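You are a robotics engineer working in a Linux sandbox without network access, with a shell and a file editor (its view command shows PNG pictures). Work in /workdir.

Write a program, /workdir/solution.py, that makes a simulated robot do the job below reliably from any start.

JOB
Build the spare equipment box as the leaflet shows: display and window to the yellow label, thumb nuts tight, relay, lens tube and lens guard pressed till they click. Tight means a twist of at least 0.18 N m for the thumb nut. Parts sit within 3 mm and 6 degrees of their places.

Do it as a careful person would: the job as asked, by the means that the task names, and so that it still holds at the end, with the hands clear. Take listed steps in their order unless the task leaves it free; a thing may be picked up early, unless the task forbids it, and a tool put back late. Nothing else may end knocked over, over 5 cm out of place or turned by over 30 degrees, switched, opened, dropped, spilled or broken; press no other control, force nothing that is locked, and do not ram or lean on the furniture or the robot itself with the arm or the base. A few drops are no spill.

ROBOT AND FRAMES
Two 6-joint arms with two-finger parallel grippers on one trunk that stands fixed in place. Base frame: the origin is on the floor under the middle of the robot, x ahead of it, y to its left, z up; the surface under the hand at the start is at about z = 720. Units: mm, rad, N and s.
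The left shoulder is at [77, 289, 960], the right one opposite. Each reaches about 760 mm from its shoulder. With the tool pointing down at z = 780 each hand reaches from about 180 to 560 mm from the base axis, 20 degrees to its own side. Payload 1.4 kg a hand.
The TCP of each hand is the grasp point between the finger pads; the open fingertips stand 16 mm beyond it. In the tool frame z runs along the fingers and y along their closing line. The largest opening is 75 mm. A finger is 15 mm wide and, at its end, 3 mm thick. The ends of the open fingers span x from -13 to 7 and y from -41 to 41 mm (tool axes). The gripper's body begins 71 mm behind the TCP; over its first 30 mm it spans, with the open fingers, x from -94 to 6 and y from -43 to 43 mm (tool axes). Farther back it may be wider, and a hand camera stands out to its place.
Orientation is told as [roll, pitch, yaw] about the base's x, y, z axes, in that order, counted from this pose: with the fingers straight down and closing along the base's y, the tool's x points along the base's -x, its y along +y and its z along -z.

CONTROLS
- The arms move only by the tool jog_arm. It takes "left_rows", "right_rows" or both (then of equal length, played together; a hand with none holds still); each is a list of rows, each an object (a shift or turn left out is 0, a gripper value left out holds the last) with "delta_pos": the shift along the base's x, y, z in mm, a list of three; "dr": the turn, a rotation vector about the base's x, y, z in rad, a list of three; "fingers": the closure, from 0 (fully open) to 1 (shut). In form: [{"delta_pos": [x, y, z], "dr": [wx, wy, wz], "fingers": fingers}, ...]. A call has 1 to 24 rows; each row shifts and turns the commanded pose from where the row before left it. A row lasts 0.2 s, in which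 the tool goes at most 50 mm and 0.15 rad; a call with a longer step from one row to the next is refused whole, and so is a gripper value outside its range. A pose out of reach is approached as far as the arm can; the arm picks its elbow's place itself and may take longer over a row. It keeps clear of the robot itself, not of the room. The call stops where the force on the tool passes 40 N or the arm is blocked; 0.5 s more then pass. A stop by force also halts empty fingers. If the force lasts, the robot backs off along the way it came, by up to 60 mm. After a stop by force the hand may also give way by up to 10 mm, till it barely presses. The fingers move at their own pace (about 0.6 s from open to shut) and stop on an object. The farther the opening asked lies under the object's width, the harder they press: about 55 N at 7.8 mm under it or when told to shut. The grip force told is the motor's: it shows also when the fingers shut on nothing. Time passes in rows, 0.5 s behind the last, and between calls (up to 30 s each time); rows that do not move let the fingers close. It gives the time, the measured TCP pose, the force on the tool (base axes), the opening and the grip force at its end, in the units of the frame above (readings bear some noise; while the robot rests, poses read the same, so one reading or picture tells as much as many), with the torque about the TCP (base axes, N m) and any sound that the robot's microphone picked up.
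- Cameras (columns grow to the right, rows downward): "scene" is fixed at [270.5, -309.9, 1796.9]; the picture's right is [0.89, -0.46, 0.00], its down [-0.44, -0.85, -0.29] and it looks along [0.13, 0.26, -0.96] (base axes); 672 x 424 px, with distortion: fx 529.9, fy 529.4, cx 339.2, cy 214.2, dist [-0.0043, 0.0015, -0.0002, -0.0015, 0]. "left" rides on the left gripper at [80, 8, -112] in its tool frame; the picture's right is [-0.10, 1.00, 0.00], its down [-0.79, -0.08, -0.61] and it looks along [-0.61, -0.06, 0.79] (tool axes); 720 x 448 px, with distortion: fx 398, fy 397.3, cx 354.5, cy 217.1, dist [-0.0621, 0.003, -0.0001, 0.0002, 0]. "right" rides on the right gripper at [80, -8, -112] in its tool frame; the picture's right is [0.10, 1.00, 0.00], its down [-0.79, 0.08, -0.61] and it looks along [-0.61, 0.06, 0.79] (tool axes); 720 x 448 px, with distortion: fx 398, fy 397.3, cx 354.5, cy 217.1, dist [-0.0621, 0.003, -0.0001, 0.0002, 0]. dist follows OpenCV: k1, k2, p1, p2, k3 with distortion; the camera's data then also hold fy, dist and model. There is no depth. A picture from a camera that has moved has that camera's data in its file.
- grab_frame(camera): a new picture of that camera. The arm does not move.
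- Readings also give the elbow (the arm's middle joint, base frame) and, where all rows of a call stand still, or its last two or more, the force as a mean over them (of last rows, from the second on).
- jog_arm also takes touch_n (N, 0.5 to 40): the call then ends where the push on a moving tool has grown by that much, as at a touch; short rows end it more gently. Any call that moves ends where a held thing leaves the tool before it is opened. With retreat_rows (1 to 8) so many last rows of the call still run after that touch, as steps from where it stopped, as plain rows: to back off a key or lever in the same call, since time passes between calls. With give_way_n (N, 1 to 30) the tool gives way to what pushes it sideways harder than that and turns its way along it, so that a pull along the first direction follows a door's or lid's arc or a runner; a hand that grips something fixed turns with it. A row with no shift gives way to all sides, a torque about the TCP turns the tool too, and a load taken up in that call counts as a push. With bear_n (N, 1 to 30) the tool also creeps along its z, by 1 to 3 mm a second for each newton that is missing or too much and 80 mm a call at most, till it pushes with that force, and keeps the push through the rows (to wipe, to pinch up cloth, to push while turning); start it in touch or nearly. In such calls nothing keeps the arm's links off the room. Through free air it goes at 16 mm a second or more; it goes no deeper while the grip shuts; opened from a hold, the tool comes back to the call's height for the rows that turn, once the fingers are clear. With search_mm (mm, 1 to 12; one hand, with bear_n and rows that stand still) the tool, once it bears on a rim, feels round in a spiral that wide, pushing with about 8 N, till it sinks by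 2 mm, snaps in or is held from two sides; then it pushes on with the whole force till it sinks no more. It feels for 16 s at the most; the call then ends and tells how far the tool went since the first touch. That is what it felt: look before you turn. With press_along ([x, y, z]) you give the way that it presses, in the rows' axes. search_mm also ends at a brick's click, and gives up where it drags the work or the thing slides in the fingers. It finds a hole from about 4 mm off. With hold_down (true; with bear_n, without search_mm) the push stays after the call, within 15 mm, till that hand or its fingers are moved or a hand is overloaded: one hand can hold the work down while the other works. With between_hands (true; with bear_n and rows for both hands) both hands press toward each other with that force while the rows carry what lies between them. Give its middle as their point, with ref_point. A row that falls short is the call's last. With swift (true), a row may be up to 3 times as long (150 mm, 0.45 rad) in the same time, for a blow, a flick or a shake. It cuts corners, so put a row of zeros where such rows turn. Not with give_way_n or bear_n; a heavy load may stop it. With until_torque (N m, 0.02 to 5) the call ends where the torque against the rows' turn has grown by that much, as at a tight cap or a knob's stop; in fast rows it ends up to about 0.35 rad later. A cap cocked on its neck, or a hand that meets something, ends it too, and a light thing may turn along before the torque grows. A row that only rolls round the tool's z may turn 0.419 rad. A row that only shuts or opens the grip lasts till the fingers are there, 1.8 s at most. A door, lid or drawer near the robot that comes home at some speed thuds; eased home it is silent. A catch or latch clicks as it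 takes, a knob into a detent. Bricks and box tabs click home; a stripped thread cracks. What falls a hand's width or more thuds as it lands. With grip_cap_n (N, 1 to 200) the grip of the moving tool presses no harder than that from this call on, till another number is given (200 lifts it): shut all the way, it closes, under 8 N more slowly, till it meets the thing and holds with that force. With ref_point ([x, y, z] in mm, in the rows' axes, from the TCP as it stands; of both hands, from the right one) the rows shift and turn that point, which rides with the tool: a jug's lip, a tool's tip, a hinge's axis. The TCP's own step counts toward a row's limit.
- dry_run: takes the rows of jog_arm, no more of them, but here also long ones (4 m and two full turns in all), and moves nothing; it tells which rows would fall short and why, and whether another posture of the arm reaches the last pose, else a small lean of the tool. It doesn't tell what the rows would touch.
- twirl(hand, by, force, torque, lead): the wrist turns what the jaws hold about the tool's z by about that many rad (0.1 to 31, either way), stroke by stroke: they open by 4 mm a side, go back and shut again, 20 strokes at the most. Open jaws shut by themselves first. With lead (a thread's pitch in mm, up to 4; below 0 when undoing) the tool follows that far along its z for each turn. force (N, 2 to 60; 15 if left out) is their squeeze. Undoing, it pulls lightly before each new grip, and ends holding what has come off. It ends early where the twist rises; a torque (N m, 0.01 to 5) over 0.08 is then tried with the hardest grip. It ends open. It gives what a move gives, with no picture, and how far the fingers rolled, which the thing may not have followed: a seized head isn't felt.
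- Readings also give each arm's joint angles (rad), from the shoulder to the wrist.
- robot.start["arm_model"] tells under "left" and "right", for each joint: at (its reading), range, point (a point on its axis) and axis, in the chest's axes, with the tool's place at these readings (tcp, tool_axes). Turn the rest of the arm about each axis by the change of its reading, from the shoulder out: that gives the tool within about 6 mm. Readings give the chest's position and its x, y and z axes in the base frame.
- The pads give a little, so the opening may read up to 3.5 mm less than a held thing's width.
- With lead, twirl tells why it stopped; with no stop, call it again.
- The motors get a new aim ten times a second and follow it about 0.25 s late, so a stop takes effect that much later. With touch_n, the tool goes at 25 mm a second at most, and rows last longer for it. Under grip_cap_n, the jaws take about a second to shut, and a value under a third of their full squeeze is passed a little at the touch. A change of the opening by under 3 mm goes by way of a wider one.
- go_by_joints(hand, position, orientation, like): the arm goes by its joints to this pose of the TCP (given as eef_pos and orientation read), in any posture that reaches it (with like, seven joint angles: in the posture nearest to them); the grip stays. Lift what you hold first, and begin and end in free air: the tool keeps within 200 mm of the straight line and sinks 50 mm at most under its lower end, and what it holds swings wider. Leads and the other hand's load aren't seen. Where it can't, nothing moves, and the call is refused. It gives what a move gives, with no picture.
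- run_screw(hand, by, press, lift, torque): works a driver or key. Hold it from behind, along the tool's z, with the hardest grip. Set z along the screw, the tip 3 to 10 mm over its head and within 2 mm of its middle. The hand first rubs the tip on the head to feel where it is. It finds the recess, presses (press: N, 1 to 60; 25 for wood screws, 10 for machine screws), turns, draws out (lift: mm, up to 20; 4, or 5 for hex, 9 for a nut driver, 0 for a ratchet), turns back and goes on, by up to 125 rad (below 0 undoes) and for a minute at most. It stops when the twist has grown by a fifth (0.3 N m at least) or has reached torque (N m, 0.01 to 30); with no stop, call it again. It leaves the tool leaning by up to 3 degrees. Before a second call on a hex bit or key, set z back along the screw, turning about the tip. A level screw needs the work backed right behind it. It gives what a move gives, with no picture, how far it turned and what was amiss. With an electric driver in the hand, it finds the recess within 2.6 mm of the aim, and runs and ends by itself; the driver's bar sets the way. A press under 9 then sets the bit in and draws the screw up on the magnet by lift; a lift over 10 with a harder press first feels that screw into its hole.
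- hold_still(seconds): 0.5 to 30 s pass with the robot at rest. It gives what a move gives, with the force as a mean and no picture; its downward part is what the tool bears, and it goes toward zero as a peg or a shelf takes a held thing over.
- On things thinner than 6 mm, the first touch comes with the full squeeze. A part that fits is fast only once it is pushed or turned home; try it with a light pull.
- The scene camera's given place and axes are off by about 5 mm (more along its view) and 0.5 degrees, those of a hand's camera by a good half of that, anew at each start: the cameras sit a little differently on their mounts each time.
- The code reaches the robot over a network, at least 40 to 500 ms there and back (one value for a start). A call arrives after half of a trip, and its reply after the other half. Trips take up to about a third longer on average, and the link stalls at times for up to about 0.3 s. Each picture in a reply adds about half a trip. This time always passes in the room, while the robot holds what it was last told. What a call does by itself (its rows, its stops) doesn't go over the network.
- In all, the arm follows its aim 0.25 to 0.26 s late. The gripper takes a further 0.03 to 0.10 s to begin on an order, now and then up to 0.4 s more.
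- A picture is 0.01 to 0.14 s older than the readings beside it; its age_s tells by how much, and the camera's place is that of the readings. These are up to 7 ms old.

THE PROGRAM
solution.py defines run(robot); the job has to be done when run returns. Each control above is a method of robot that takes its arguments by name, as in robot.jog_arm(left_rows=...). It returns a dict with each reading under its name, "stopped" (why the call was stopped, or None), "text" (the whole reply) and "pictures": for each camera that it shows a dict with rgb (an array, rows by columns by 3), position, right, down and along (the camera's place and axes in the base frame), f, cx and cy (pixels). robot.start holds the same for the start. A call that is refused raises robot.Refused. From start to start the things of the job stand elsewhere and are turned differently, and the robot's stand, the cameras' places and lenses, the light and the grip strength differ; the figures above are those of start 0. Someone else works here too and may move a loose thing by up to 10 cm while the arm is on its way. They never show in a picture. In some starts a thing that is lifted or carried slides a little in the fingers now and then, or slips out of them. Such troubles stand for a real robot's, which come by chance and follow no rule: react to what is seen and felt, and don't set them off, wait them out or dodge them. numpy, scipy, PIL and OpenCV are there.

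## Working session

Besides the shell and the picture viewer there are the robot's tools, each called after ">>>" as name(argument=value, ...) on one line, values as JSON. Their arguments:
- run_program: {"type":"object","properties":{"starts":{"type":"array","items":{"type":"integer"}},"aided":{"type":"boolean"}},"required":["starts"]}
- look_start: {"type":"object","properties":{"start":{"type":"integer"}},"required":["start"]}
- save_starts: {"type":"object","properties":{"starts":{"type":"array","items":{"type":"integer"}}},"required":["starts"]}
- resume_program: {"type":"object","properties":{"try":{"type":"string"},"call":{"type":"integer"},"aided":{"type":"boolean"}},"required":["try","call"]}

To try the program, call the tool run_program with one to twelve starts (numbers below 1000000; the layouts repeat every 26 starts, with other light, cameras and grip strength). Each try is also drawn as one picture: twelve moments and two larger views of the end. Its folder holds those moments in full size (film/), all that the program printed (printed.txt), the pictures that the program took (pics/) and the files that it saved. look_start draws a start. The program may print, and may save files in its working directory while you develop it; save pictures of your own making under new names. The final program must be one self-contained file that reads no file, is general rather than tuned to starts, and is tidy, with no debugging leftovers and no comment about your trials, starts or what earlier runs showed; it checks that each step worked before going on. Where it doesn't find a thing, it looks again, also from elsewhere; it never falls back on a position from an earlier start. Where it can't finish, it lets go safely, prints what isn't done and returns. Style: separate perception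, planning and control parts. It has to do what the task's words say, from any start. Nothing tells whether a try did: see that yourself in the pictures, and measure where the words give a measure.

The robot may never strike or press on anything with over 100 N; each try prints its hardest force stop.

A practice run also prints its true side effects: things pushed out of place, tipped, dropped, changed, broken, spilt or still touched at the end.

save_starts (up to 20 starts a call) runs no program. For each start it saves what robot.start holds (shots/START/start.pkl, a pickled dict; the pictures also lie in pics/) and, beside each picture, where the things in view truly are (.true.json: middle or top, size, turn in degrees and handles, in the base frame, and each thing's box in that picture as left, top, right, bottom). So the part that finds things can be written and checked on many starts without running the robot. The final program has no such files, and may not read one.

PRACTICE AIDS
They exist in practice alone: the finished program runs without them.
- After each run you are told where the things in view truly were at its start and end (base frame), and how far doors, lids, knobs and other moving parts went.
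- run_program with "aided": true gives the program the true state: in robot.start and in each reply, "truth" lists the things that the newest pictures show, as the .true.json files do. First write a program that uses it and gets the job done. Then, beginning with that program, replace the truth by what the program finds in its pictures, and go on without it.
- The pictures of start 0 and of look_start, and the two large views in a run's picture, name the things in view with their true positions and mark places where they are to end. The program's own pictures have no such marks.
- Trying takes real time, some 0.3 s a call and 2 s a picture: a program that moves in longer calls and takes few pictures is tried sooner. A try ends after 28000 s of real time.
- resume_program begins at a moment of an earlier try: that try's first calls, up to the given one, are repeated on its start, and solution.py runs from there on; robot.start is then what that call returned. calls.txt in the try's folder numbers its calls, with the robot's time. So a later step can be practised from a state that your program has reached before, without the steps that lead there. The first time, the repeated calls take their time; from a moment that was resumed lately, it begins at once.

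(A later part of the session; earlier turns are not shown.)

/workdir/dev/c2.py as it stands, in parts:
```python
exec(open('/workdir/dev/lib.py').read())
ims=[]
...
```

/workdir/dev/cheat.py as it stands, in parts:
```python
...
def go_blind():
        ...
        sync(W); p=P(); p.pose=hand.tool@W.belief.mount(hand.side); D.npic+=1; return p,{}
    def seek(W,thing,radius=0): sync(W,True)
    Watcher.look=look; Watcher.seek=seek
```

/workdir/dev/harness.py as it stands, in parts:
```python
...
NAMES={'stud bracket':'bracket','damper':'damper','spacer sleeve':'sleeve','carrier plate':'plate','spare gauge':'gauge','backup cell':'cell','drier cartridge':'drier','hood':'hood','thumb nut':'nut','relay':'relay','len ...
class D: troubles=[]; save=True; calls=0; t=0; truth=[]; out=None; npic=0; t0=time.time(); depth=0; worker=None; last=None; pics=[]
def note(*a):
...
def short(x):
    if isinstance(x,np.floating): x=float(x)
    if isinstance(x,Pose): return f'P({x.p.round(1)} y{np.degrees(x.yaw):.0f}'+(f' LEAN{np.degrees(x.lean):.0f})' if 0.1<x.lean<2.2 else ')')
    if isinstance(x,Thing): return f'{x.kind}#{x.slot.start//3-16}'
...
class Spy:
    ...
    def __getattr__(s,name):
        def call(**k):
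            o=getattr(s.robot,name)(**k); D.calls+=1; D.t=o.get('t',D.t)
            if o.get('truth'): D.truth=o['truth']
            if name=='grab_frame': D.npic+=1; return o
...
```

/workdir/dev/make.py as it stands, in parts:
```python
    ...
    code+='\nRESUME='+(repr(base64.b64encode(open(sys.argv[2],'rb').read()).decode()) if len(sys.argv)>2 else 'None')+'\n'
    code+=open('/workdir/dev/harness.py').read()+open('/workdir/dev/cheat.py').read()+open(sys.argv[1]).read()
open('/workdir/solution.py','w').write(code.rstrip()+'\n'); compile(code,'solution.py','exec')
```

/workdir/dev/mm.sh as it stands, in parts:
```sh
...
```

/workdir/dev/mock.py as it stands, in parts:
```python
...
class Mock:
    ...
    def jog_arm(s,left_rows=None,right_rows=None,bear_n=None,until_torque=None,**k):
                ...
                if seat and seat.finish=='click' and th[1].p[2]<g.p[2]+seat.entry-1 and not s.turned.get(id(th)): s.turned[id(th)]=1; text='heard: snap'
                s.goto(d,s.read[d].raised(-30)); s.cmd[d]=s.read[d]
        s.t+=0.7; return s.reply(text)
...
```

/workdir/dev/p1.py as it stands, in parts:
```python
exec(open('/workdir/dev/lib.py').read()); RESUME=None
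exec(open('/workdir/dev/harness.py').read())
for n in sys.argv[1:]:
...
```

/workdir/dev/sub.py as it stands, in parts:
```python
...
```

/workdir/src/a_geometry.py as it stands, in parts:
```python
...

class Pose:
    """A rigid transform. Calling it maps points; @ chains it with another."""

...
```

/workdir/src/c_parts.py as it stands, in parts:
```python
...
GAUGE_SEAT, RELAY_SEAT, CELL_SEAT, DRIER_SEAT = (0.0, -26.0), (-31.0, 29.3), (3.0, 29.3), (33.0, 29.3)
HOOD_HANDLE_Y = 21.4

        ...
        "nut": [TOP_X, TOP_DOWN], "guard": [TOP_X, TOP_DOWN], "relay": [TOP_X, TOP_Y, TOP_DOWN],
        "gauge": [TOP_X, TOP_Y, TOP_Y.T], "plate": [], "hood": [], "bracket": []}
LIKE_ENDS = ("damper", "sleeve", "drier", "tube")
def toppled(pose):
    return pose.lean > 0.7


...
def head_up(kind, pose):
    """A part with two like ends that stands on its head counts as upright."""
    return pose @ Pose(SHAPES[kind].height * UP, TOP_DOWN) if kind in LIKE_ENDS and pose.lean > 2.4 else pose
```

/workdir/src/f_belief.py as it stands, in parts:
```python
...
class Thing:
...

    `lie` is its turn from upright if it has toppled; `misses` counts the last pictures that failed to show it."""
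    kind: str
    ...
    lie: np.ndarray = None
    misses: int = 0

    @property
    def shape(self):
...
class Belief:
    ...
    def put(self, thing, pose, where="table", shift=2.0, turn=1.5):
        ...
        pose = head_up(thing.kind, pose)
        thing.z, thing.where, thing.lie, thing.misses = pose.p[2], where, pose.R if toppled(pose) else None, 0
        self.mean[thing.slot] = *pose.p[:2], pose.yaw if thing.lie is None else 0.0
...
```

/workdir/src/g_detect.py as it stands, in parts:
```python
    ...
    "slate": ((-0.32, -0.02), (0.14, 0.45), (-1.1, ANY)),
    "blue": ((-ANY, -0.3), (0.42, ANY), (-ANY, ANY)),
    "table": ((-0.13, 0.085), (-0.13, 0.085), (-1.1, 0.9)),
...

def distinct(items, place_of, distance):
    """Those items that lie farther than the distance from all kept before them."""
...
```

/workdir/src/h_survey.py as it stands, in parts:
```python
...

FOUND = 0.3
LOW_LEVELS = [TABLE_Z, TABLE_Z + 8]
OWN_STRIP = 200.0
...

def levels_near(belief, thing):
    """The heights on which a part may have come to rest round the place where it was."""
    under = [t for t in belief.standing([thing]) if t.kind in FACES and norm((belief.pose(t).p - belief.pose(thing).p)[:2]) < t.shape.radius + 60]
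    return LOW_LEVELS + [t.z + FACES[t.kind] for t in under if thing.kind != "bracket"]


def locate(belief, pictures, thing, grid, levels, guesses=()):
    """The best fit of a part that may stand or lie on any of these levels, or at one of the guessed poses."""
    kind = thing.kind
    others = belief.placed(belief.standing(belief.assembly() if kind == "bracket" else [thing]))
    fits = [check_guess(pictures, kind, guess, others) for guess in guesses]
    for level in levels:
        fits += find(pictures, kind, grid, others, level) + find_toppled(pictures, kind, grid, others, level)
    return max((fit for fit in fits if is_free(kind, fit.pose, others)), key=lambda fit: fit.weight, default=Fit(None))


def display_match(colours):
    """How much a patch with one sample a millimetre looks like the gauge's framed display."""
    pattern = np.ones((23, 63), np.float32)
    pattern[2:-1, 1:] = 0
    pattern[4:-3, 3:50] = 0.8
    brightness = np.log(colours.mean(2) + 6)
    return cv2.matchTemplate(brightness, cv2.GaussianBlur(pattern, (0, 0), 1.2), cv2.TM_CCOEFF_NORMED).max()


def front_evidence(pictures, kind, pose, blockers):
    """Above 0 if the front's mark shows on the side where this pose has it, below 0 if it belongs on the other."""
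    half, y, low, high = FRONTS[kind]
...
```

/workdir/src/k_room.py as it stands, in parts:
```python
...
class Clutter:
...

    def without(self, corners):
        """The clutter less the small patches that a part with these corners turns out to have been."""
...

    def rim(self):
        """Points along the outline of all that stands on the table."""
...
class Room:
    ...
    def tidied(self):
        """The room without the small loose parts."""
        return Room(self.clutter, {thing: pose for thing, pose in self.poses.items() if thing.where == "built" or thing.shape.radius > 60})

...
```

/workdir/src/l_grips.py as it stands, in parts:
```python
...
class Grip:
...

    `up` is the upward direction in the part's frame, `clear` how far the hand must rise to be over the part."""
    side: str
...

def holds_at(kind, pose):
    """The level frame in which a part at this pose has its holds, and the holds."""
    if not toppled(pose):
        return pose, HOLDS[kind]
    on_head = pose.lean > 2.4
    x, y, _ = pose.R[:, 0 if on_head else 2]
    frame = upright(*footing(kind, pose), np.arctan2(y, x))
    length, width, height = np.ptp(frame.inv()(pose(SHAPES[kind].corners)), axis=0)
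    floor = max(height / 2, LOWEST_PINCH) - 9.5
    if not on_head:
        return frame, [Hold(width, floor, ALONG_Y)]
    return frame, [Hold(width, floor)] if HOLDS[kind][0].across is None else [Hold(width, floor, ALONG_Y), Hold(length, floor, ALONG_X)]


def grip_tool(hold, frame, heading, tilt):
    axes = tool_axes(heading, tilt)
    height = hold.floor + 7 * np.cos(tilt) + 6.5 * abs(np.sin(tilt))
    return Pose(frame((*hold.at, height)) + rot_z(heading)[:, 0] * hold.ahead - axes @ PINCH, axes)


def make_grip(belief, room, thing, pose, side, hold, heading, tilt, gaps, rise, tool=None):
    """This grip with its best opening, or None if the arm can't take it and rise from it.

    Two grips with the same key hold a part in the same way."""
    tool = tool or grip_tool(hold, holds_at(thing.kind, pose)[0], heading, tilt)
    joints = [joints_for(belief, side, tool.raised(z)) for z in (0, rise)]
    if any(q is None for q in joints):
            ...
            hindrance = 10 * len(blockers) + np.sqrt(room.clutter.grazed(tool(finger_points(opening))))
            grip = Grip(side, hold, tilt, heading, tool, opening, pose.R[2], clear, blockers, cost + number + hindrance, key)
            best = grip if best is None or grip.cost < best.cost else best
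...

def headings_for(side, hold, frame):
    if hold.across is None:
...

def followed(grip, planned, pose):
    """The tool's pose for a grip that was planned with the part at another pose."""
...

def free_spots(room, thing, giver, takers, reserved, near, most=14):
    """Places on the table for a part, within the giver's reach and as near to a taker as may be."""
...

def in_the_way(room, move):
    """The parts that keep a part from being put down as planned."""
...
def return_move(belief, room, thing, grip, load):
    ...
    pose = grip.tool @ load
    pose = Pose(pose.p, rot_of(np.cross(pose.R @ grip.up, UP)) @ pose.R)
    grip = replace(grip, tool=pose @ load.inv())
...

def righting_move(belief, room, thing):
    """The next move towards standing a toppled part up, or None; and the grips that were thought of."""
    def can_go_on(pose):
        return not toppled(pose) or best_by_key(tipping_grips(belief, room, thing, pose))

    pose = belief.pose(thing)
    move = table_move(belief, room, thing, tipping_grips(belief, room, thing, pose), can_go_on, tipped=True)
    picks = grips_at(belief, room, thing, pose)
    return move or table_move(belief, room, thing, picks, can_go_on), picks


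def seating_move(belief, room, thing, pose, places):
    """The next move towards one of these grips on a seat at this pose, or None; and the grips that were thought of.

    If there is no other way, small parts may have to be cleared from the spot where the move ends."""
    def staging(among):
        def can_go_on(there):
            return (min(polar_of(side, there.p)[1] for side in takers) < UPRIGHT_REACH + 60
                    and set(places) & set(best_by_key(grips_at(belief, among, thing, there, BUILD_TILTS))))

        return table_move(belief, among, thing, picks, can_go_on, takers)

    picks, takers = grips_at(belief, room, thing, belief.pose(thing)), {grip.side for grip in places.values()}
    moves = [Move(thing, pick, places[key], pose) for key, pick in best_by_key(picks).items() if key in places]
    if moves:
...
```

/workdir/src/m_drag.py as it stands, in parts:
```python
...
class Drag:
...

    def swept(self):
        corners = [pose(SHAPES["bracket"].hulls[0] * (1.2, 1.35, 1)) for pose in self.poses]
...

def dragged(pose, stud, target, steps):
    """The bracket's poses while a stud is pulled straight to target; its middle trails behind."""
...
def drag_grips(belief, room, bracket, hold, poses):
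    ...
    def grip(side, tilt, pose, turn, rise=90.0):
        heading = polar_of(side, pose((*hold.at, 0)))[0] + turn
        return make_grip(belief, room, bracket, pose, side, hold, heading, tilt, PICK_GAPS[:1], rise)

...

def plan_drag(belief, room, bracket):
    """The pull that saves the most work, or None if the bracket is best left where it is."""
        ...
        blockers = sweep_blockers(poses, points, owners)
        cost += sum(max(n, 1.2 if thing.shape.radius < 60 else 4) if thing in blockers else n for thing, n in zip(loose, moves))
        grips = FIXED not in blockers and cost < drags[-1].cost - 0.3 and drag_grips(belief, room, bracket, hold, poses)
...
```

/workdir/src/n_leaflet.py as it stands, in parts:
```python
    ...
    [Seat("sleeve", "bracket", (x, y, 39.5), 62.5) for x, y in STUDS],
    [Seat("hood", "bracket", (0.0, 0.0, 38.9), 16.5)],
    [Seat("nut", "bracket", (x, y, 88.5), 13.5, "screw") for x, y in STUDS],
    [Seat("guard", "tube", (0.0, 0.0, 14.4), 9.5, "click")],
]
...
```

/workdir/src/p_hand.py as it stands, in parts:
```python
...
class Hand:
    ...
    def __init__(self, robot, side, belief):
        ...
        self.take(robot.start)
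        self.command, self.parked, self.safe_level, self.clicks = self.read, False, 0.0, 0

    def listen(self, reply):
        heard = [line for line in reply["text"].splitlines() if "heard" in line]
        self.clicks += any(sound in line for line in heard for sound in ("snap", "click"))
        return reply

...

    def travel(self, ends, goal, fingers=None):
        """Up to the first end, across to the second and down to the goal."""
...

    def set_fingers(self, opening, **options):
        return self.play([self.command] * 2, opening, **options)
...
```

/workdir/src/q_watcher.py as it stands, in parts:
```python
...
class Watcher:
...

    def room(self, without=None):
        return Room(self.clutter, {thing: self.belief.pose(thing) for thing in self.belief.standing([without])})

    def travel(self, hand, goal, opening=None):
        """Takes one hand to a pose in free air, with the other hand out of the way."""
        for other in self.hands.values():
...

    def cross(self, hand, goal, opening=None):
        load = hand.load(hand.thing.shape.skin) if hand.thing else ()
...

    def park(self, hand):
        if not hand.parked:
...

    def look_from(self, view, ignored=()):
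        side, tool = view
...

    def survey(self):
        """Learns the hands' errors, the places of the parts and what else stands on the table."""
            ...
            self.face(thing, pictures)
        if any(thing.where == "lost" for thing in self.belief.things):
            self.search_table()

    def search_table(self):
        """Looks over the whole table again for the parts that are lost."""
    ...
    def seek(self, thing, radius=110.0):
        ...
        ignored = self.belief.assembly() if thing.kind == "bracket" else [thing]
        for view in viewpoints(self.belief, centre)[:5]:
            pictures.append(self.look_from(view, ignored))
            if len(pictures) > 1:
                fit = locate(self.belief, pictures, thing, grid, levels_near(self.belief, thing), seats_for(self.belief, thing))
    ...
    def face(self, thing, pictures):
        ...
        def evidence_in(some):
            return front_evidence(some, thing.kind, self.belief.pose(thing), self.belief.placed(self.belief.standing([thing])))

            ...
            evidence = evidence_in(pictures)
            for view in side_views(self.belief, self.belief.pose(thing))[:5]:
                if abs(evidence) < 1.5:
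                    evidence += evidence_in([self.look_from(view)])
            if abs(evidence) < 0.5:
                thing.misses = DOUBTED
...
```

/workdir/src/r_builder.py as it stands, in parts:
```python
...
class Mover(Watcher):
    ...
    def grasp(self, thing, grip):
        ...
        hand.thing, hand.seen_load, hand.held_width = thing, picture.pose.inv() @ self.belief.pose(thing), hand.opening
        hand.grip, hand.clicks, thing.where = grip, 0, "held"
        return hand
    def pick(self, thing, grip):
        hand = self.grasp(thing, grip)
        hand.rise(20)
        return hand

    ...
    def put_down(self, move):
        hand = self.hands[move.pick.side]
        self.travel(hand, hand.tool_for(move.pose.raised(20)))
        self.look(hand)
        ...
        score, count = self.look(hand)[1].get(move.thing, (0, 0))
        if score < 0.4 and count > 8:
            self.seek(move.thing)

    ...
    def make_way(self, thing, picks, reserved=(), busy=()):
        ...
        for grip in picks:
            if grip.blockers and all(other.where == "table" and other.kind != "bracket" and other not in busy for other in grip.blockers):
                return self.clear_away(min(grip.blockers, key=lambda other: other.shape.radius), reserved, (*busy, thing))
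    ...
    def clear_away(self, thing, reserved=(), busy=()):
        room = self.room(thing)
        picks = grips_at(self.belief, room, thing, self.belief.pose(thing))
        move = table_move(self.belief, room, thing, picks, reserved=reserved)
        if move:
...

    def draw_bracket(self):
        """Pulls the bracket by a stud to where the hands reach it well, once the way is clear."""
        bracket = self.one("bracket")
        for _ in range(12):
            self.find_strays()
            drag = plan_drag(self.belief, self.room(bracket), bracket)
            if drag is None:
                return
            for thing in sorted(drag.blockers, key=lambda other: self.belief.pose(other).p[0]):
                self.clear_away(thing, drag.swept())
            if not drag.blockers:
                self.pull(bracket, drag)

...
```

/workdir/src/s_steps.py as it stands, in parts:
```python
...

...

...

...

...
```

```bash
cd /workdir && cat > /tmp/e5.py <<'EOF'
import sys; sys.path.insert(0,'/workdir/dev')
from sub import *
# ---- geometry
sub('src/a_geometry.py','''class Pose:
    """A rigid''','''def tipping(a, b):
    """The least turn that takes the direction a to the direction b."""
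    axis = np.cross(a, b)
    return rot_of(unit(axis) * np.arctan2(norm(axis), a @ b))


class Pose:
    """A rigid''')
sub('src/c_parts.py','''"gauge": [TOP_X, TOP_Y, TOP_Y.T], "plate": []''','''"gauge": [TOP_X, TOP_Y, TOP_Y.T, TOP_DOWN], "plate": []''')
sub('src/c_parts.py','''    return pose.lean > 0.7
''','''    return pose.lean > np.pi / 4


def is_large(kind):
    return SHAPES[kind].radius > 60


def resting_up(kind, pose):
    """The direction in a part's frame that points up once it has sunk onto its nearest face or side."""
    up = pose.R[2]
    if isinstance(SHAPES[kind].solids[0], Cylinder) and abs(up[2]) < np.sqrt(0.5):
        return unit(up * (1, 1, 0))
    return np.sign(up) * (np.arange(3) == np.abs(up).argmax())


def levelled(kind, pose):
    """The pose turned about the part's middle till it no longer leans."""
    turn = tipping(pose.R @ resting_up(kind, pose), UP)
    return pose.moved((0, 0, 0, *vector_of(turn)), pose(SHAPES[kind].middle))
''')
sub('src/c_parts.py','pose.lean > 2.4 else pose','pose.lean > 0.75 * np.pi else pose')
# ---- belief
sub('src/f_belief.py','pose.R if toppled(pose) else None, 0','pose.R if pose.lean > 0.03 else None, 0')
sub('src/f_belief.py','if it has toppled; `misses`','if it leans or has toppled; `misses`')
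# ---- detect
sub('src/g_detect.py','"blue": ((-ANY, -0.3), (0.42, ANY), (-ANY, ANY)),','"blue": ((-ANY, -0.2), (0.22, ANY), (-ANY, ANY)),')
sub('src/g_detect.py','''def distinct(items''','''def check_leaning(pictures, kind, guess, blockers):
    """Fits a part that may lean any way. A lean too small to be sure of is left out."""
    shape, pose = SHAPES[kind], guess
    pictures = best_views(pictures, shape, guess, blockers, 4)
    for shift, turn in (((6, 6, 9), (12, 12, 5)), (3, 5)):
        fit = fit_shape(pictures, shape, pose, freedom_of(shift, turn), blockers, search=4)
        pose = fit.pose
    if not fit.count or footing(kind, pose)[2] < TABLE_Z - 4:
        return Fit(guess)
    if norm(vector_of(pose.R @ levelled(kind, pose).R.T)) < 0.035 + 1.5 / shape.reach:
        pose = levelled(kind, pose)
    return Fit(pose, fit.score * colour_match(pictures, kind, pose, blockers), fit.count)


def distinct(items''')
cut('src/h_survey.py','def levels_near(belief, thing):','def display_match(','''def levels_near(belief, thing):
    """The heights on which a part may have come to rest round the place where it was."""
    under = [t for t in belief.standing([thing]) if t.kind in FACES and norm((belief.pose(t).p - belief.pose(thing).p)[:2]) < t.shape.radius + 60]
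    levels = LOW_LEVELS + [t.z + FACES[t.kind] for t in under] + [TABLE_Z + 25, TABLE_Z + 50]
    return LOW_LEVELS if thing.kind == "bracket" else distinct(levels, lambda level: np.array([level, 0]), 7)


def locate(belief, pictures, thing, grid, levels, guesses=()):
    """The best fit of a part that may stand, lie or lean at about any of these levels, or be at a guessed pose."""
    def best_of(fits):
        return max((fit for fit in fits if is_free(kind, fit.pose, others)), key=lambda fit: fit.weight, default=Fit(None))

    kind = thing.kind
    others = belief.placed(belief.standing(belief.assembly() if kind == "bracket" else [thing]))
    found = [[check_guess(pictures, kind, guess, others) for guess in guesses]]
    found += [way(pictures, kind, grid, others, level) for level in levels for way in (find, find_toppled)]
    best = best_of(itertools.chain(*found))
    if best.weight > SURE or kind == "bracket":
        return best
    starts = sorted((fit for fits in found[1:] for fit in fits[:2]), key=lambda fit: -fit.weight)[:5]
    turns = (0, np.pi) if kind not in LIKE_ENDS else (0,)
    leaning = best_of(check_leaning(pictures, kind, fit.pose.moved((0, 0, 0, 0, 0, turn), footing(kind, fit.pose)), others)
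                      for fit in starts for turn in turns)
    return leaning if leaning.weight > best.weight + 0.07 else best


''')
sub('src/h_survey.py','FOUND = 0.3\n','FOUND, SURE = 0.3, 0.55\n')
# ---- room
cut('src/k_room.py','    def without(self, corners):','    def rim(self):','''    def round(self, corners):
        """The clutter round a part with these corners. What the part covers lies lower than it does."""
        covered = np.zeros_like(self.bare)
        paint_hull(covered, corners, 1)
        return Clutter(self.plain * (1 - covered), self.bare) if self.plain[covered > 0].any() else self

    @functools.cached_property
    def berth(self):
        """For each cell, the distance to the nearest clutter that is more than a low rail."""
        return cv2.distanceTransform((self.plain < 50).astype(np.uint8), cv2.DIST_L2, 5)

''')
sub('src/k_room.py','''thing.where == "built" or thing.shape.radius > 60})''','''thing.where == "built" or is_large(thing.kind)})''')
# ---- grips
cut('src/l_grips.py','def holds_at(kind, pose):','def make_grip(','''def holds_at(kind, pose):
    """The frame in which a part at this pose has its holds, and the holds. The frame leans as the part does."""
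    if not toppled(pose):
        return pose, HOLDS[kind]
    level = levelled(kind, pose)
    on_head = level.lean > 2
    x, y, _ = level.R[:, 0 if on_head else 2]
    frame = upright(*footing(kind, level), np.arctan2(y, x))
    length, width, height = np.ptp(frame.inv()(level(SHAPES[kind].corners)), axis=0)
    floor = max(height / 2, LOWEST_PINCH) - 9.5
    holds = [Hold(width, floor)] if on_head and HOLDS[kind][0].across is None else [
        Hold(width, floor, ALONG_Y), Hold(length, floor, ALONG_X, cost=0 if on_head else 4)]
    return pose @ level.inv() @ frame, [hold for hold in holds if hold.width < FULL_OPENING - 10]


def grip_tool(hold, frame, heading, tilt):
    lean = tipping(UP, frame.R[:, 2]) if frame.lean > 1e-3 else np.eye(3)
    axes = lean @ tool_axes(heading, tilt)
    height = hold.floor + 7 * np.cos(tilt) + 6.5 * abs(np.sin(tilt))
    return Pose(frame((*hold.at, height)) + lean @ rot_z(heading)[:, 0] * hold.ahead - axes @ PINCH, axes)


''')
sub('src/l_grips.py','''    tool = tool or grip_tool(hold, holds_at(thing.kind, pose)[0], heading, tilt)
    joints = [joints_for(belief, side, tool.raised(z)) for z in (0, rise)]''','''    joints = [joints_for(belief, side, tool.raised(z)) for z in (0, rise)]''')
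sub('src/l_grips.py','def make_grip(belief, room, thing, pose, side, hold, heading, tilt, gaps, rise, tool=None):','def make_grip(belief, room, thing, pose, side, hold, heading, tilt, tool, gaps, rise):')
sub('src/l_grips.py','''tool, opening, pose.R[2], clear''','''tool, opening, resting_up(thing.kind, pose), clear''')
sub('src/l_grips.py','''    `up` is the upward direction in the part's frame,''','''    `up` is the direction in the part's frame that points up at rest,''')
cut('src/l_grips.py','def headings_for(side, hold, frame):','def followed(','''def headings_for(side, hold, frame, turns=HEADINGS):
    if hold.across is None:
        return polar_of(side, frame((*hold.at, 0)))[0] + turns
    return frame.yaw + hold.across + np.array([-1, 1]) * np.pi / 2


def grips_with(belief, room, thing, pose, holds, tilts, gaps, rise, turns=HEADINGS, most=3):
    """The grips with these holds, the best first: for each heading, the first tilts that the arm can take."""
    frame, grips = holds_at(thing.kind, pose)[0], []
    for side, hold in itertools.product(SIDES, holds):
        for heading in headings_for(side, hold, frame, turns):
            made = (make_grip(belief, room, thing, pose, side, hold, heading, tilt, grip_tool(hold, frame, heading, tilt), gaps, rise)
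                    for tilt in tilts)
            grips += itertools.islice(filter(None, made), most)
    return sorted(grips, key=lambda grip: grip.cost)


def grips_at(belief, room, thing, pose, tilts=TILTS, gaps=PICK_GAPS, rise=50.0):
    """The plain grips that can take the part at this pose or leave it there, the best first."""
    return grips_with(belief, room, thing, pose, holds_at(thing.kind, pose)[1], tilts, gaps, rise)


def can_be_freed(grip):
    return all(other.where == "table" and other.kind != "bracket" for other in grip.blockers)


def picks_for(belief, room, thing):
    """The grips that can take a part where it is, the best first.

    One that is hemmed in, or at the end of the arm's reach, is tried in more ways and with the very fingertips."""
    pose = belief.pose(thing)
    grips = grips_at(belief, room, thing, pose)
    if any(map(can_be_freed, grips)):
        return grips
    frame, holds = holds_at(thing.kind, pose)
    if thing.shape.radius < 20 or toppled(pose):
        top = frame.inv()(pose(thing.shape.hulls[0]))[:, 2].max()
        holds = [replace(hold, floor=max(hold.floor, top - 9), ahead=ahead, cost=hold.cost + abs(ahead))
                 for hold in holds[:1 if thing.kind == "sleeve" and not toppled(pose) else None] for ahead in (0.0, -5.0)]
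    return grips_with(belief, room, thing, pose, holds, [*TILTS, *-TILTS[1:5]], PICK_GAPS, 30.0, np.radians(np.arange(-112, 113, 8)), None)


def tipping_grips(belief, room, thing, pose):
    """The grips with which a toppled part can be tipped a quarter turn towards upright, the best first."""
    frame, holds = holds_at(thing.kind, pose)
    grips = []
    for side, hold, tilt in itertools.product(SIDES, holds, TIPPED):
        for heading in headings_for(side, hold, frame):
            tool = grip_tool(hold, frame, heading, tilt)
            quarter = tool_axes(heading, TIPPED[tilt]) @ tool.R.T
            after = head_up(thing.kind, resting(thing.kind, quarter @ pose.R, np.zeros(3)))
            if after.lean < levelled(thing.kind, pose).lean - 0.7:
                tool = tool.shifted(max(LOWEST_PINCH - after(thing.shape.middle)[2], 0) * quarter[2])
                grips.append(make_grip(belief, room, thing, pose, side, hold, heading, tilt, tool, PICK_GAPS, 40.0))
    return sorted(filter(None, grips), key=lambda grip: grip.cost)


''')
sub('src/l_grips.py','def joints_dummy','') if False else None
cut('src/l_grips.py','def free_spots(','def in_the_way(','''def free_spots(room, thing, giver, takers, reserved, near, crowd=(), most=14):
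    """Places on the table for a part, within the giver's reach and as near to a taker as may be.

    The way there from `near` had best not cross the clutter, and the spot be free of the small parts in `crowd`."""
    radius, way = thing.shape.radius, SPOT_GRID - near[:2]
    spare = room.clearance(reserved)[floor_cells(SPOT_GRID)] - radius
    berth = room.clutter.berth[floor_cells(near[:2] + np.linspace(0, 1, 15)[:, None, None] * way)]
    reach = {side: np.linalg.norm(SPOT_GRID - ARM_BASE[side][:2], axis=1) for side in SIDES}
    awkward = {side: np.abs(r - np.clip(r, *EASY_REACH)) for side, r in reach.items()}
    cost = (np.minimum.reduce([awkward[side] for side in takers]) / 10 + awkward[giver] / 40
            + np.maximum(min(45, 900 / radius + 15) - spare, 0) / 5 + np.linalg.norm(way, axis=1) / 200
            + np.maximum(np.minimum(berth[0], radius + 15) - berth.min(0), 0) / 6
            + sum(1.5 * (np.linalg.norm(SPOT_GRID - place[:2], axis=1) < radius + 12) for place in crowd))
    spots = []
    for n in np.argsort(cost):
        if spare[n] > 10 and all(norm(SPOT_GRID[n] - spot) > 35 for spot in spots):
            spots.append(SPOT_GRID[n])
            if len(spots) == most:
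                break
    return spots


def table_places(belief, room, thing, pose, pick, spot, tilt):
    """The ways in which a part held with this grip can be put down at a spot with this tilt, the best first."""
    for turn in sorted(HEADINGS, key=abs):
        heading = polar_of(pick.side, spot)[0] + turn
        there = resting(thing.kind, tool_axes(heading, tilt) @ pick.tool.R.T @ pose.R, np.array([*spot, TABLE_Z]))
        place = make_grip(belief, room, thing, there, pick.side, pick.hold, heading, tilt, there @ pose.inv() @ pick.tool, RELEASE_GAPS[:1], 50.0)
        if place and not place.blockers:
            yield Move(thing, pick, place, there)


def table_move(belief, room, thing, picks, suits=None, takers=SIDES, reserved=(), tipped=False):
    """A move with one of these grips to a free spot, and to a pose that suits what comes next; or None.

    For a large part, small ones may have to be cleared from that spot."""
    pose, among = belief.pose(thing), room.tidied() if is_large(thing.kind) else room
    crowd = [place.p for other, place in room.poses.items() if other not in among.poses]
    for pick in sorted(best_by_key(picks).values(), key=lambda grip: grip.cost + 4 * (grip.side not in takers))[:5]:
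        for spot in free_spots(among, thing, pick.side, takers, reserved, pose.p, crowd):
            for move in table_places(belief, among, thing, pose, pick, spot, TIPPED[pick.tilt] if tipped else pick.tilt):
                if suits is None or suits(among, head_up(thing.kind, move.pose)):
                    return move
                if pick.hold.across is None and thing.kind not in ORIENTED and not toppled(move.pose):
                    break
    return None


''')
sub('src/l_grips.py','rot_of(np.cross(pose.R @ grip.up, UP)) @ pose.R','tipping(pose.R @ grip.up, UP) @ pose.R')
cut('src/l_grips.py','def righting_move(',None,'''def righting_move(belief, room, thing):
    """The next move towards standing a part up that leans or has toppled, or None; and the grips that were thought of."""
    def can_go_on(among, pose):
        return not toppled(pose) or best_by_key(tipping_grips(belief, among, thing, pose))

    move = table_move(belief, room, thing, tipping_grips(belief, room, thing, belief.pose(thing)), can_go_on, tipped=True)
    picks = picks_for(belief, room, thing)
    return move or table_move(belief, room, thing, picks, can_go_on) or table_move(belief, room, thing, picks), picks


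def seating_move(belief, room, thing, pose, places):
    """The next move towards one of these grips on a seat at this pose, or None; and the grips that were thought of."""
    def can_go_on(among, there):
        return (min(polar_of(side, there.p)[1] for side in takers) < UPRIGHT_REACH + 60
                and set(places) & set(best_by_key(grips_at(belief, among, thing, there, BUILD_TILTS))))

    picks, takers = picks_for(belief, room, thing), {grip.side for grip in places.values()}
    moves = [Move(thing, pick, places[key], pose) for key, pick in best_by_key(picks).items() if key in places]
    if moves:
        return min(moves, key=lambda move: move.pick.cost + move.place.cost), picks
    return places and table_move(belief, room, thing, picks, can_go_on, takers), picks


''')
sub('src/m_drag.py','''        return make_grip(belief, room, bracket, pose, side, hold, heading, tilt, PICK_GAPS[:1], rise)''','''        return make_grip(belief, room, bracket, pose, side, hold, heading, tilt, grip_tool(hold, pose, heading, tilt), PICK_GAPS[:1], rise)''')
sub('src/m_drag.py','max(n, 1.2 if thing.shape.radius < 60 else 4)','max(n, 4 if is_large(thing.kind) else 1.2)')
sub('src/m_drag.py','''def plan_drag(''','''def hemmed_in(belief, clutter, site):
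    """The small parts that could not be taken with ease any more once the box stands at this pose."""
    room = Room(clutter, {belief.of_kind("bracket")[0]: site, belief.of_kind("hood")[0]: site.raised(HOOD_SEAT_Z)})
    near = [thing for thing in belief.standing() if thing.where == "table" and not is_large(thing.kind)
            and norm((belief.pose(thing).p - site.p)[:2]) < 170]
    return {thing for thing in near if not best_by_key(grips_at(belief, room, thing, belief.pose(thing), gaps=PICK_GAPS[:2]))}


def plan_drag(''')
sub('src/c_parts.py','HOOD_HANDLE_Y = 21.4','HOOD_HANDLE_Y, HOOD_SEAT_Z = 21.4, 38.9')
sub('src/n_leaflet.py','(0.0, 0.0, 38.9), 16.5','(0.0, 0.0, HOOD_SEAT_Z), 16.5')
sub('src/n_leaflet.py','(0.0, 0.0, 14.4), 9.5, "click"','(0.0, 0.0, 16.4), 7.5, "click"')
EOF
python /tmp/e5.py; grep -n "radius > 60\|radius < 60\|\.without(" src/*.py; tail -c 200 src/l_grips.py | cat -A | tail -4; grep -n "guard" -A12 runs/030_start52/log.txt | sed -n '/enter/,$p' | tail -32 | cut -c1-250
```

```text
src/c_parts.py:62:    return SHAPES[kind].radius > 60
src/q_watcher.py:123:        self.clutter = self.clutter.without(pose(thing.shape.corners))
        return min(moves, key=lambda move: move.pick.cost + move.place.cost), picks$
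    return places and table_move(belief, room, thing, picks, can_go_on, takers), picks$
$
$
1430:[1004 1828s]     look guard#20:0.83/80 | low:  tool [ 594.8 -285.6  786. ]
1431-[1005 1830s]     ~ jog_a r 3 [  0.2  -1.6 -32.1]  at [591.4, -292.4, 754.6] F [-9.2, 0.0, 2.1] M [-0.02, -0.02, -0.02] op 46.2  stops so far: 1, the hardest at 40 N
1432:[1006 1830s]     look guard#20:0.72/88 | low:  tool [ 593.  -287.7  753.6]
1433-[1007 1831s]     ~ jog_a r 2 [  0.9   0.6 -14.2]  at [592.4, -291.5, 738.8] F [9.3, 0.7, -2.4] M [-0.04, 0.01, -0.01] op 46.2  stops so far: 1, the hardest at 40 N
1434:[1008 1831s]     look guard#20:0.63/94 | low:  tool [ 593.1 -287.7  737. ]
1435-[1009 1833s]     ~ jog_a r 2 [0. 0. 0.]  at [593.5, -291.7, 739.9] F [4.0, 0.9, 0.2] M [0.03, -0.01, -0.01] op 24.4  stops so far: 1, the hardest at 40 N
1436:[1010 1833s]     look guard#20:0.51/57 | low:  tool [ 594.4 -287.8  738.2]
1437-[1011 1834s]     ~ jog_a r 2 [ 0.7 -0.4 20.5]  at [593.0, -291.6, 759.2] F [-9.9, -1.4, 1.4] M [-0.01, -0.02, -0.01] op 24.2  stops so far: 1, the hardest at 40 N
1438-[1011 1834s]  park left
1439-[1012 1839s]    ~ jog_a r 22 [-262.8  254.8  101.9]  at [331.2, -37.1, 861.2] F [3.2, 2.0, 0.3] M [-0.01, 0.03, 0.05] op 24.2  stops so far: 1, the hardest at 40 N
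1440-[1013 1839s]    look tube#10:0.39/38 nut#19:0.64/73[0.7 0.6] nut#18:0.53/76[0.1 1.3] nut#17:0.68/71[37.3 73. ] | low:  tool [336.5 -41.6 858.4]
1441:[1013 1839s]  enter right Seat(guard (0.0, 0.0, 14.4))
1442-[1014 1842s]     ~ jog_a r 9 [ -2.7   0.1 -18.6]  at [327.8, -36.4, 844.5] F [0.2, 0.4, 2.2] M [-0.05, 0.04, -0.01] op 24.2  stops so far: 1, the hardest at 40 N
1443-[1015 1842s]     look nut#18:0.50/78[0.1 1.4] nut#19:0.60/77[0.8 0.6] hood#15:0.47/123[1.5 0.7] nut#17:0.72/72[37.3 73. ] | low:  tool [332.5 -40.  842.1]
1444-[1016 1846s]     ~ jog_a r 12 [  1.   -1.5 -12.3]  at [328.1, -38.2, 832.6] F [0.3, -0.5, 1.8] M [-0.05, 0.02, 0.0] op 24.2  heard: snap | stops so far: 1, the hardest at 40 N
1445-[1017 1846s]     look nut#18:0.54/83[0.1 1.4] nut#19:0.60/78[0.8 0.6] hood#15:0.40/105[1.5 0.7] nut#17:0.79/73[37.3 73. ] | low:  tool [333.1 -42.2 830.3]
1446:[1017 1846s]   sink right Seat(guard (0.0, 0.0, 14.4))
1447-[1018 1848s]      ~ jog_a r 3 [-0.   0.1 -5.6]  at [328.5, -38.3, 831.7] F [-0.8, 0.0, 11.3] M [-0.1, -0.07, 0.0] op 24.2  stops so far: 1, the hardest at 40 N
1448-[1019 1848s]      look nut#18:0.53/83[0.2 0.9] nut#19:0.57/78[ 0.9 -0.1] hood#15:0.42/106[1.7 0. ] nut#17:0.78/73[37.6 72.4] | low:  tool [333.5 -42.5 829.8]
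1449-[1019 1848s]    -> True
1450:[1019 1848s]  push_home right Seat(guard (0.0, 0.0, 14.4))
1451-[1020 1851s]     ~ jog_a r 10 [0. 0. 0.] {'bear_n': np.int64(22)} at [328.3, -39.0, 830.0] F [-0.1, 1.3, 21.3] M [-0.12, -0.08, -0.02] op 24.2  stops so far: 1, the hardest at 40 N
1452-[1021 1851s]     look nut#18:0.54/83[0.4 0.9] nut#19:0.59/78[ 1.  -0.2] hood#15:0.39/105[1.8 0. ] nut#17:0.78/73[37.8 72.4] | low:  tool [333.6 -42.5 829.4]
1453-[1022 1852s]     ~ jog_a r 2 [0. 0. 0.]  at [328.1, -39.2, 824.8] F [1.9, 1.3, 12.2] M [-0.14, 0.02, 0.02] op 36.5  stops so far: 1, the hardest at 40 N
1454-[1023 1853s]    ~ jog_a r 2 [ 0.  -0.4 18.5]  at [330.2, -39.2, 836.3] F [-0.6, 0.0, -1.7] M [0.01, -0.05, -0.02] op 36.3  stops so far: 1, the hardest at 40 N
1455:[1024 1853s]    look guard#20:0.67/92 nut#19:0.59/78[ 0.9 -0.3] nut#18:0.58/81[0.3 0.7] hood#15:0.27/113[ 1.7 -0.2] | low:  tool [334.2 -43.7 833.7]
1456:[1024 1853s] CHECKPOINT guard real 4770s cpu 264s pics 314
1457-[1025 1855s]   ~ jog_a r 2 [ 0.7 -0.2 20.5]  at [331.1, -39.6, 857.5] F [5.0, 4.5, -0.5] M [-0.06, 0.0, -0.07] op 36.3  stops so far: 1, the hardest at 40 N
1458-[1026 1856s]   ~ jog_a r 1 [ 0.4 -0.1  2.5]  at [331.1, -40.2, 860.1] F [1.0, 0.4, -1.2] M [-0.02, -0.01, 0.02] op 36.3  stops so far: 1, the hardest at 40 N
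1459-[1026 1856s] park left
1460-[1026 1856s] park right
1461-[1027 1861s]    ~ jog_a r 23 [-112.9 -462.1  122.6]  at [218.2, -501.5, 982.7] F [0.2, -0.2, -0.3] M [-0.02, 0.01, -0.01] op 36.3  stops so far: 1, the hardest at 40 N
```

```bash
cd /workdir && cat > /tmp/e6.py <<'EOF'
import sys; sys.path.insert(0,'/workdir/dev')
from sub import *
sub('src/l_grips.py','''    if thing.shape.radius < 20 or toppled(pose):
''','''    if not is_large(thing.kind):
''')
sub('src/l_grips.py','''
                 for hold in holds[:1 if thing.kind == "sleeve" and not toppled(pose) else None] for ahead in (0.0, -5.0)]''','''
                 for hold in holds for ahead in (0.0, -5.0)]''')
sub('src/f_belief.py','''    misses: int = 0
''','''    misses: int = 0
    fast: bool = False
''')
sub('src/f_belief.py','''that failed to show it."""''','''that failed to show it;
    `fast` tells that it has clicked home or has been tightened."""''')
# hand
sub('src/p_hand.py','''        self.command, self.parked, self.safe_level, self.clicks = self.read, False, 0.0, 0
''','''        self.command, self.parked, self.safe_level = self.read, False, 0.0
''')
sub('src/p_hand.py','''        self.clicks += any(sound in line for line in heard for sound in ("snap", "click"))
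''','''        if self.thing and any(sound in line for line in heard for sound in ("snap", "click")):
            self.thing.fast = True
''')
# watcher
cut('src/q_watcher.py','    def room(self, without=None):','    def travel(','''    def room(self, without=None):
        clutter = self.clutter.round(self.belief.pose(without)(without.shape.corners)) if without else self.clutter
        return Room(clutter, {thing: self.belief.pose(thing) for thing in self.belief.standing([without])})

''')
cut('src/q_watcher.py','    def cross(self','    def park(','''    def route(self, hand, goal, opening=None):
        load = hand.load(hand.thing.shape.skin) if hand.thing else ()
        return plan_route(self.belief, self.room(), hand.side, hand.tool, goal, max(hand.opening, opening or 0), load)

    def cross(self, hand, goal, opening=None):
        ends = self.route(hand, goal, opening)
        if ends is None:
            raise Trouble("there is no clear way for the arm")
        hand.travel(ends, goal, opening)

''')
cut('src/q_watcher.py','    def look_from(self','    def survey(','''    def looks_from(self, views, ignored=()):
        """Takes a picture from each viewpoint to which there is a clear way, as far as pictures are asked for."""
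        for side, tool in views:
            if self.route(self.hands[side], tool):
                self.travel(self.hands[side], tool, 0)
                yield self.look(self.hands[side], ignored)[0]

    def scan(self):
        """Pictures of the whole table from both hands, each time from somewhat other bearings."""
        turn, self.scans = 0.15 * np.sin(2.0 * self.scans), self.scans + 1
        return list(self.looks_from((side, polar_tool(side, bearing + turn, *rest)) for side in SIDES for bearing, *rest in SURVEY_VIEWS))

''')
sub('src/q_watcher.py','''        for view in viewpoints(self.belief, centre)[:5]:
            pictures.append(self.look_from(view, ignored))
''','''        for picture in self.looks_from(viewpoints(self.belief, centre)[:5], ignored):
            pictures.append(picture)
''')
sub('src/q_watcher.py','''        self.clutter = self.clutter.without(pose(thing.shape.corners))
''','')
sub('src/q_watcher.py','''            for view in side_views(self.belief, self.belief.pose(thing))[:5]:
                if abs(evidence) < 1.5:
                    evidence += evidence_in([self.look_from(view)])
''','''            for view in side_views(self.belief, self.belief.pose(thing))[:5]:
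                if abs(evidence) < 1.5:
                    evidence += evidence_in(self.looks_from([view]))
''')
sub('src/q_watcher.py','''            return front_evidence(some, thing.kind,''','''            return front_evidence(list(some), thing.kind,''')
sub('src/q_watcher.py','''        if any(thing.where == "lost" for thing in self.belief.things):
            self.search_table()
''','''        if any(thing.where == "lost" for thing in self.belief.things):
            self.search_table()
            self.clutter = Clutter(*clutter_map(pictures, self.belief.placed(self.belief.standing())))
''')
# mover
sub('src/r_builder.py','''        hand.grip, hand.clicks, thing.where = grip, 0, "held"''','''        hand.grip, thing.where = grip, "held"''')
sub('src/r_builder.py','''        hand = self.grasp(thing, grip)
        hand.rise(20)''','''        hand = self.grasp(thing, grip)
        thing.fast = False
        hand.rise(20)''')
sub('src/r_builder.py','''        hand = self.hands[move.pick.side]
        self.travel(hand, hand.tool_for(move.pose.raised(20)))''','''        hand, had_fallen = self.hands[move.pick.side], move.thing.lie is not None
        self.travel(hand, hand.tool_for(move.pose.raised(20)))''')
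sub('src/r_builder.py','''        if score < 0.4 and count > 8:
            self.seek(move.thing)''','''        if had_fallen or (score < 0.4 and count > 8):
            self.seek(move.thing, 60.0)''')
sub('src/r_builder.py','''            if grip.blockers and all(other.where == "table" and other.kind != "bracket" and other not in busy for other in grip.blockers):''','''            if grip.blockers and can_be_freed(grip) and grip.blockers.isdisjoint(busy):''')
sub('src/r_builder.py','''        picks = grips_at(self.belief, room, thing, self.belief.pose(thing))
        move = table_move''','''        picks = picks_for(self.belief, room, thing)
        move = table_move''')
cut('src/r_builder.py','    def draw_bracket(self):','    def pull(','''    def draw_bracket(self):
        """Pulls the bracket by a stud to where the hands reach it well, once the way and the place are clear."""
        bracket = self.one("bracket")
        for _ in range(12):
            self.find_strays()
            drag = plan_drag(self.belief, self.room(bracket), bracket)
            poses = drag.poses if drag else [self.belief.pose(bracket)]
            blockers = hemmed_in(self.belief, self.clutter, poses[-1]) | (drag.blockers if drag else set())
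            for thing in sorted(blockers, key=lambda other: self.belief.pose(other).p[0]):
                self.clear_away(thing, swept(poses))
            if not drag:
                return
            if not blockers:
                self.pull(bracket, drag)

''')
cut('src/m_drag.py','    def swept(self):','def dragged(','''
def swept(poses):
    """The hulls that the bracket needs free on its way through these poses, and round the last one."""
    corners = [pose(SHAPES["bracket"].hulls[0] * (1.2, 1.35, 1)) for pose in poses]
    return [np.vstack(pair) for pair in zip(corners, corners[1:])] + [poses[-1](SHAPES["bracket"].hulls[0] * (1.2, 1.9, 1))]


''')
# builder
sub('src/s_steps.py','''        self.refusal, self.todo, self.tightened = robot.Refused, [seat for step in LEAFLET for seat in step], set()''','''        self.refusal, self.todo = robot.Refused, [seat for step in LEAFLET for seat in step]''')
cut('src/s_steps.py','    def push_home(self','    def check_seated(','''    def push_home(self, hand, seat):
        """Presses a part that has to click until it has, and lets go of the load on its seat."""
        thing = hand.thing
        for force in (20, 28, 32) if seat.finish == "click" else ():
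            if not thing.fast:
                hand.press(force)
                self.belief.loosen(self.belief.assembly(), 0.7, 0.3)
                self.look(hand)
        if seat.finish == "rest" and self.height(hand, seat) > SEATED and not self.sink(hand, seat):
            self.enter(hand, seat)
        height = self.height(hand, seat)
        pose = nearest_fit(seat.kind, seat_pose(self.belief, seat), hand.carried.yaw)
        self.let_go(hand, pose.raised(height * (height > SEATED)), "built", hand.grip.opening)
        if seat.finish == "click" and not thing.fast:
            raise Trouble(f"the {thing.kind} did not click")

''')
sub('src/s_steps.py','bears, hand.thing = nut in self.tightened, None','bears, hand.thing = nut.fast, None')
sub('src/s_steps.py','''                    nut.z = base.p[2]
                    return self.tightened.add(nut)''','''                    nut.z, nut.fast = base.p[2], True
                    return''')
sub('src/s_steps.py','''        hand.play([hand.reading_for(nut_tool(hand.side, pose, angle + 0.12))])
''','')
sub('src/p_hand.py','''    def set_fingers(self''','''    def press(self, force):
        """Presses down with this force, then takes most of the strain off the soft arm again."""
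        self.play([self.command] * 10, bear_n=force)
        self.play([self.command.raised(force / 3)] * 2)
        self.command = self.read

    def set_fingers(self''')
sub('dev/cheat.py',"def seek(W,thing,radius=0)","def seek(W,thing,radius=0.0)")
EOF
python /tmp/e6.py; sed -n 1,32p src/m_drag.py; time dev/mm.sh dev/f.py -b -1 -- 26 27 28 29 30 31 32 33
```

```text
# ======================================================================================
# Planning: drawing the bracket within reach
# ======================================================================================

NEAREST_STUD = 230.0
FRICTION_RADIUS = 72.0
DRAG_GRID = Grid((260, -420), (580, 420), 16).points.reshape(-1, 2)


@dataclass
class Drag:
    """A straight pull at one stud: the bracket's poses and the grips on the way, and the parts in the way."""
    poses: list
    grips: list
    blockers: set
    cost: float


def swept(poses):
    """The hulls that the bracket needs free on its way through these poses, and round the last one."""
    corners = [pose(SHAPES["bracket"].hulls[0] * (1.2, 1.35, 1)) for pose in poses]
    return [np.vstack(pair) for pair in zip(corners, corners[1:])] + [poses[-1](SHAPES["bracket"].hulls[0] * (1.2, 1.9, 1))]


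def dragged(pose, stud, target, steps):
    """The bracket's poses while a stud is pulled straight to target; its middle trails behind."""
    arm = pose.R @ (*stud, 0)
    start = (pose.p + arm)[:2]
    way, shares = target - start, np.linspace(0, 1, steps)
    course, length = np.arctan2(way[1], way[0]), norm(arm)
    lag = wrap(np.arctan2(arm[1], arm[0]) - course)
    lags = 2 * np.arctan(np.tan(lag / 2) * np.exp(-shares * norm(way) * length / (FRICTION_RADIUS ** 2 + length ** 2)))
26 built 20 t 1502 cpu 85 []  calls 655 pics 287 cpu 86 troubles []
27 built 18 t 1478 cpu 85 [(431, 'DROP tube 82')] Stopped: the guard is out of reach.  calls 629 pics 265 cpu 85 troubles ['628:the guard is out of reach']
28 built 19 t 1463 cpu 80 [(1455, 'DROP guard 99')]  calls 613 pics 257 cpu 80 troubles []
29 built 18 t 1534 cpu 91 [(552, 'DROP tube 82')] Stopped: the guard is out of reach.  calls 675 pics 295 cpu 91 troubles ['673:the guard is out of reach']
30 built 19 t 1518 cpu 118 [(1511, 'DROP guard 99')]  calls 670 pics 295 cpu 119 troubles []
31 built 19 t 1565 cpu 108 [(1557, 'DROP guard 99')]  calls 683 pics 299 cpu 109 troubles []
32 built 20 t 1525 cpu 98 []  calls 654 pics 281 cpu 99 troubles []
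33 built 20 t 1541 cpu 100 []  calls 668 pics 289 cpu 100 troubles []
real	6m38.019s
user	12m52.105s
sys	0m3.449s
```

```bash
cd /workdir && cat > /tmp/e7.py <<'EOF'
import sys; sys.path.insert(0,'/workdir/dev')
from sub import *
sub('dev/mock.py','s.goto(d,s.read[d].raised(-30)); s.cmd[d]=s.read[d]','s.goto(d,s.read[d].raised(-30)); s.cmd[d]=s.read[d].raised(-bear_n/2)')
sub('dev/harness.py','''            o=getattr(s.robot,name)(**k); D.calls+=1; D.t=o.get('t',D.t)
''','''            cutting=name=='jog_arm' and D.release is not None
            if cutting:
                key='left_rows' if 'left_rows' in k else 'right_rows'; n,opening=D.release
                if n>len(k[key]) and len(k[key])==24: D.release=(max(n-24,3),opening); cutting=False
                else: k[key]=[dict(r) for r in k[key][:n]]; k[key][max(len(k[key])-3,0)]['fingers']=max(1-opening/75,0); D.release=None
            o=getattr(s.robot,name)(**k); D.calls+=1; D.t=o.get('t',D.t)
            if cutting: o['stopped']='the held thing left the tool (INJECTED)'
''')
sub('dev/harness.py','class D: troubles=[];','class D: release=None; troubles=[];')
sub('dev/harness.py',"if 0.1<x.lean<2.2 else ')')","if 0.03<x.lean and abs(x.R[2,2]+0.7)>0.7*0 and not getattr(x,'is_tool',0) else ')')")
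EOF
python /tmp/e7.py
cat > dev/x.py <<'EOF'
# drop-recovery experiment: far picks, then each kind is released in mid-carry and stood up again
trace_all(); trace(Mover,'carry','make_way')
_locate=locate
def locate(belief,pictures,thing,*a):
    t0=time.process_time(); fit=_locate(belief,pictures,thing,*a)
    c=[t for t in D.truth if NAMES.get(t['name'])==thing.kind]; m=fit.pose(thing.shape.middle) if fit.pose else belief.pose(thing).p
    tr=min(c,key=lambda t:norm(np.array(t['centre'][:2])-m[:2])) if c else None
    note('LOCATE',short(thing),len(pictures),f'w{fit.weight:.2f}',fit.pose and (m,f'lean{np.degrees(fit.pose.lean):.0f}'),'true',tr and (tr['centre'],tr['foot_top_z'],tr['tilt']),f'{time.process_time()-t0:.1f}s')
    return fit
def stand_up(W,thing):
    for _ in range(5):
        W.find_strays()
        if thing.lie is None and thing.z<TABLE_Z+4: return
        move,picks=righting_move(W.belief,W.room(thing),thing); note('righting',short(move),len(picks))
        if move: W.carry(move)
        else: W.make_way(thing,picks)
    raise Trouble('still not upright')
def drop(W,thing,rng):
    B=W.belief; picks=[g for g in picks_for(B,W.room(thing),thing) if not g.blockers]
    if not picks: return note('no free pick')
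    hand=W.pick(thing,picks[0]); start=hand.tool; aim=B.pose(W.one('bracket')).p+(*rng.normal(size=2)*40,0)
    if norm((aim-start.p)[:2])<60: aim=aim-(80,0,0)
    for share in (1,0.8,0.6,0.4,0.2,0):
        p=start.p+share*(aim-start.p)*(1,1,0); turn=polar_of(hand.side,p)[0]-polar_of(hand.side,start.p)[0]
        goal=lifted(B,hand.side,Pose(p,rot_z(turn)@start.R),TABLE_Z+165)
        ends=goal and W.route(hand,goal)
        if ends: break
    a=hand.line(hand.command,ends[0],CARRY); b=hand.swing(a[-1],ends[1],CARRY)
    D.release=(len(a)+int(rng.uniform(0.1,1.0)*len(b))+1,hand.opening+14); hand.travel(ends,goal)
def run(robot):
    robot=Spy(robot); W=D.worker=Builder(robot); B=W.belief; out=[]
    rng=np.random.default_rng(int(abs(robot.start['left_eef_pos'][0])*10+robot.start['pictures']['left']['rgb'].sum()%1000))
    def attempt(tag,f,*a,tries=3):
        try: W.persist(f,*a,tries=tries); return True
        except Trouble as e: note('GAVE UP',tag,e); out.append(f'{tag}:{e}')
        except Exception: note(traceback.format_exc()); out.append(f'{tag}:CRASH')
    def ck(tag):
        if D.save: W.refusal,keep=None,W.refusal; checkpoint(W,tag); W.refusal=keep
    if attempt('survey',W.survey):
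        ck('survey'); reach=lambda t:min(polar_of(s,B.pose(t).p)[1] for s in SIDES)
        for t in sorted(B.standing([W.one('bracket')]),key=reach)[:-3:-1]: note('FAR',short(t),round(reach(t))); attempt(f'far {t.kind}',W.clear_away,t,tries=2)
        kinds=list(rng.permutation(['plate','hood','gauge','relay','cell','drier','tube','sleeve','damper','nut','guard']))
        for kind in kinds:
            if time.time()-D.t0>1900: break
            thing=min(B.of_kind(kind),key=reach); note('DROP',short(thing))
            if thing.where!='table': continue
            attempt('drop',drop,W,thing,rng,tries=1); out=[o for o in out if 'slipped' not in o]; D.release=None
            ok=attempt(kind,stand_up,W,thing,tries=2); tr=true_of(thing,B); note('RESULT',kind,ok,short(B.pose(thing)),tr and (tr['centre'],tr['tilt'])); ck(kind)
            if not ok:
                if thing.where=='lost': thing.where='gone'
                thing.misses=0
            else: out.append(kind)
        attempt('clear',W.stand_clear)
    import resource
    print(f'calls {D.calls} cpu {time.process_time():.0f} rss {resource.getrusage(resource.RUSAGE_SELF).ru_maxrss//1024}',out)
EOF
python - <<'EOF'
import sys; sys.path.insert(0,'/workdir/dev')
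from sub import *
sub('dev/harness.py',"if 0.03<x.lean and abs(x.R[2,2]+0.7)>0.7*0 and not getattr(x,'is_tool',0) else ')')","if 0.03<x.lean else ')')")
EOF
time dev/mm.sh dev/x.py -- 29 33; grep -E "LOCATE|RESULT|GAVE|FAR|EVENT" /tmp/mock/29/log.txt | cut -c1-200
```

```text
29 built 0 t 326 cpu 121 [(64, 'DROP cell 89'), (97, 'DROP damper 85'), (122, 'DROP hood 127'), (148, 'DROP drier 104'), (175, 'DROP relay 117'), (192, 'DROP guard 67'), (209, 'DROP nut 83'), (233, 'DROP tube 82')]  calls 213 cpu 121 rss 261 [np.str_('cell'), np.str_('damper'), np.str_('hood'), np.str_('drier'), np.str_('relay')
Still running in the background as job /tmp/bash_jobs.1000/5db99a6cbff1 (pid 9195).
```

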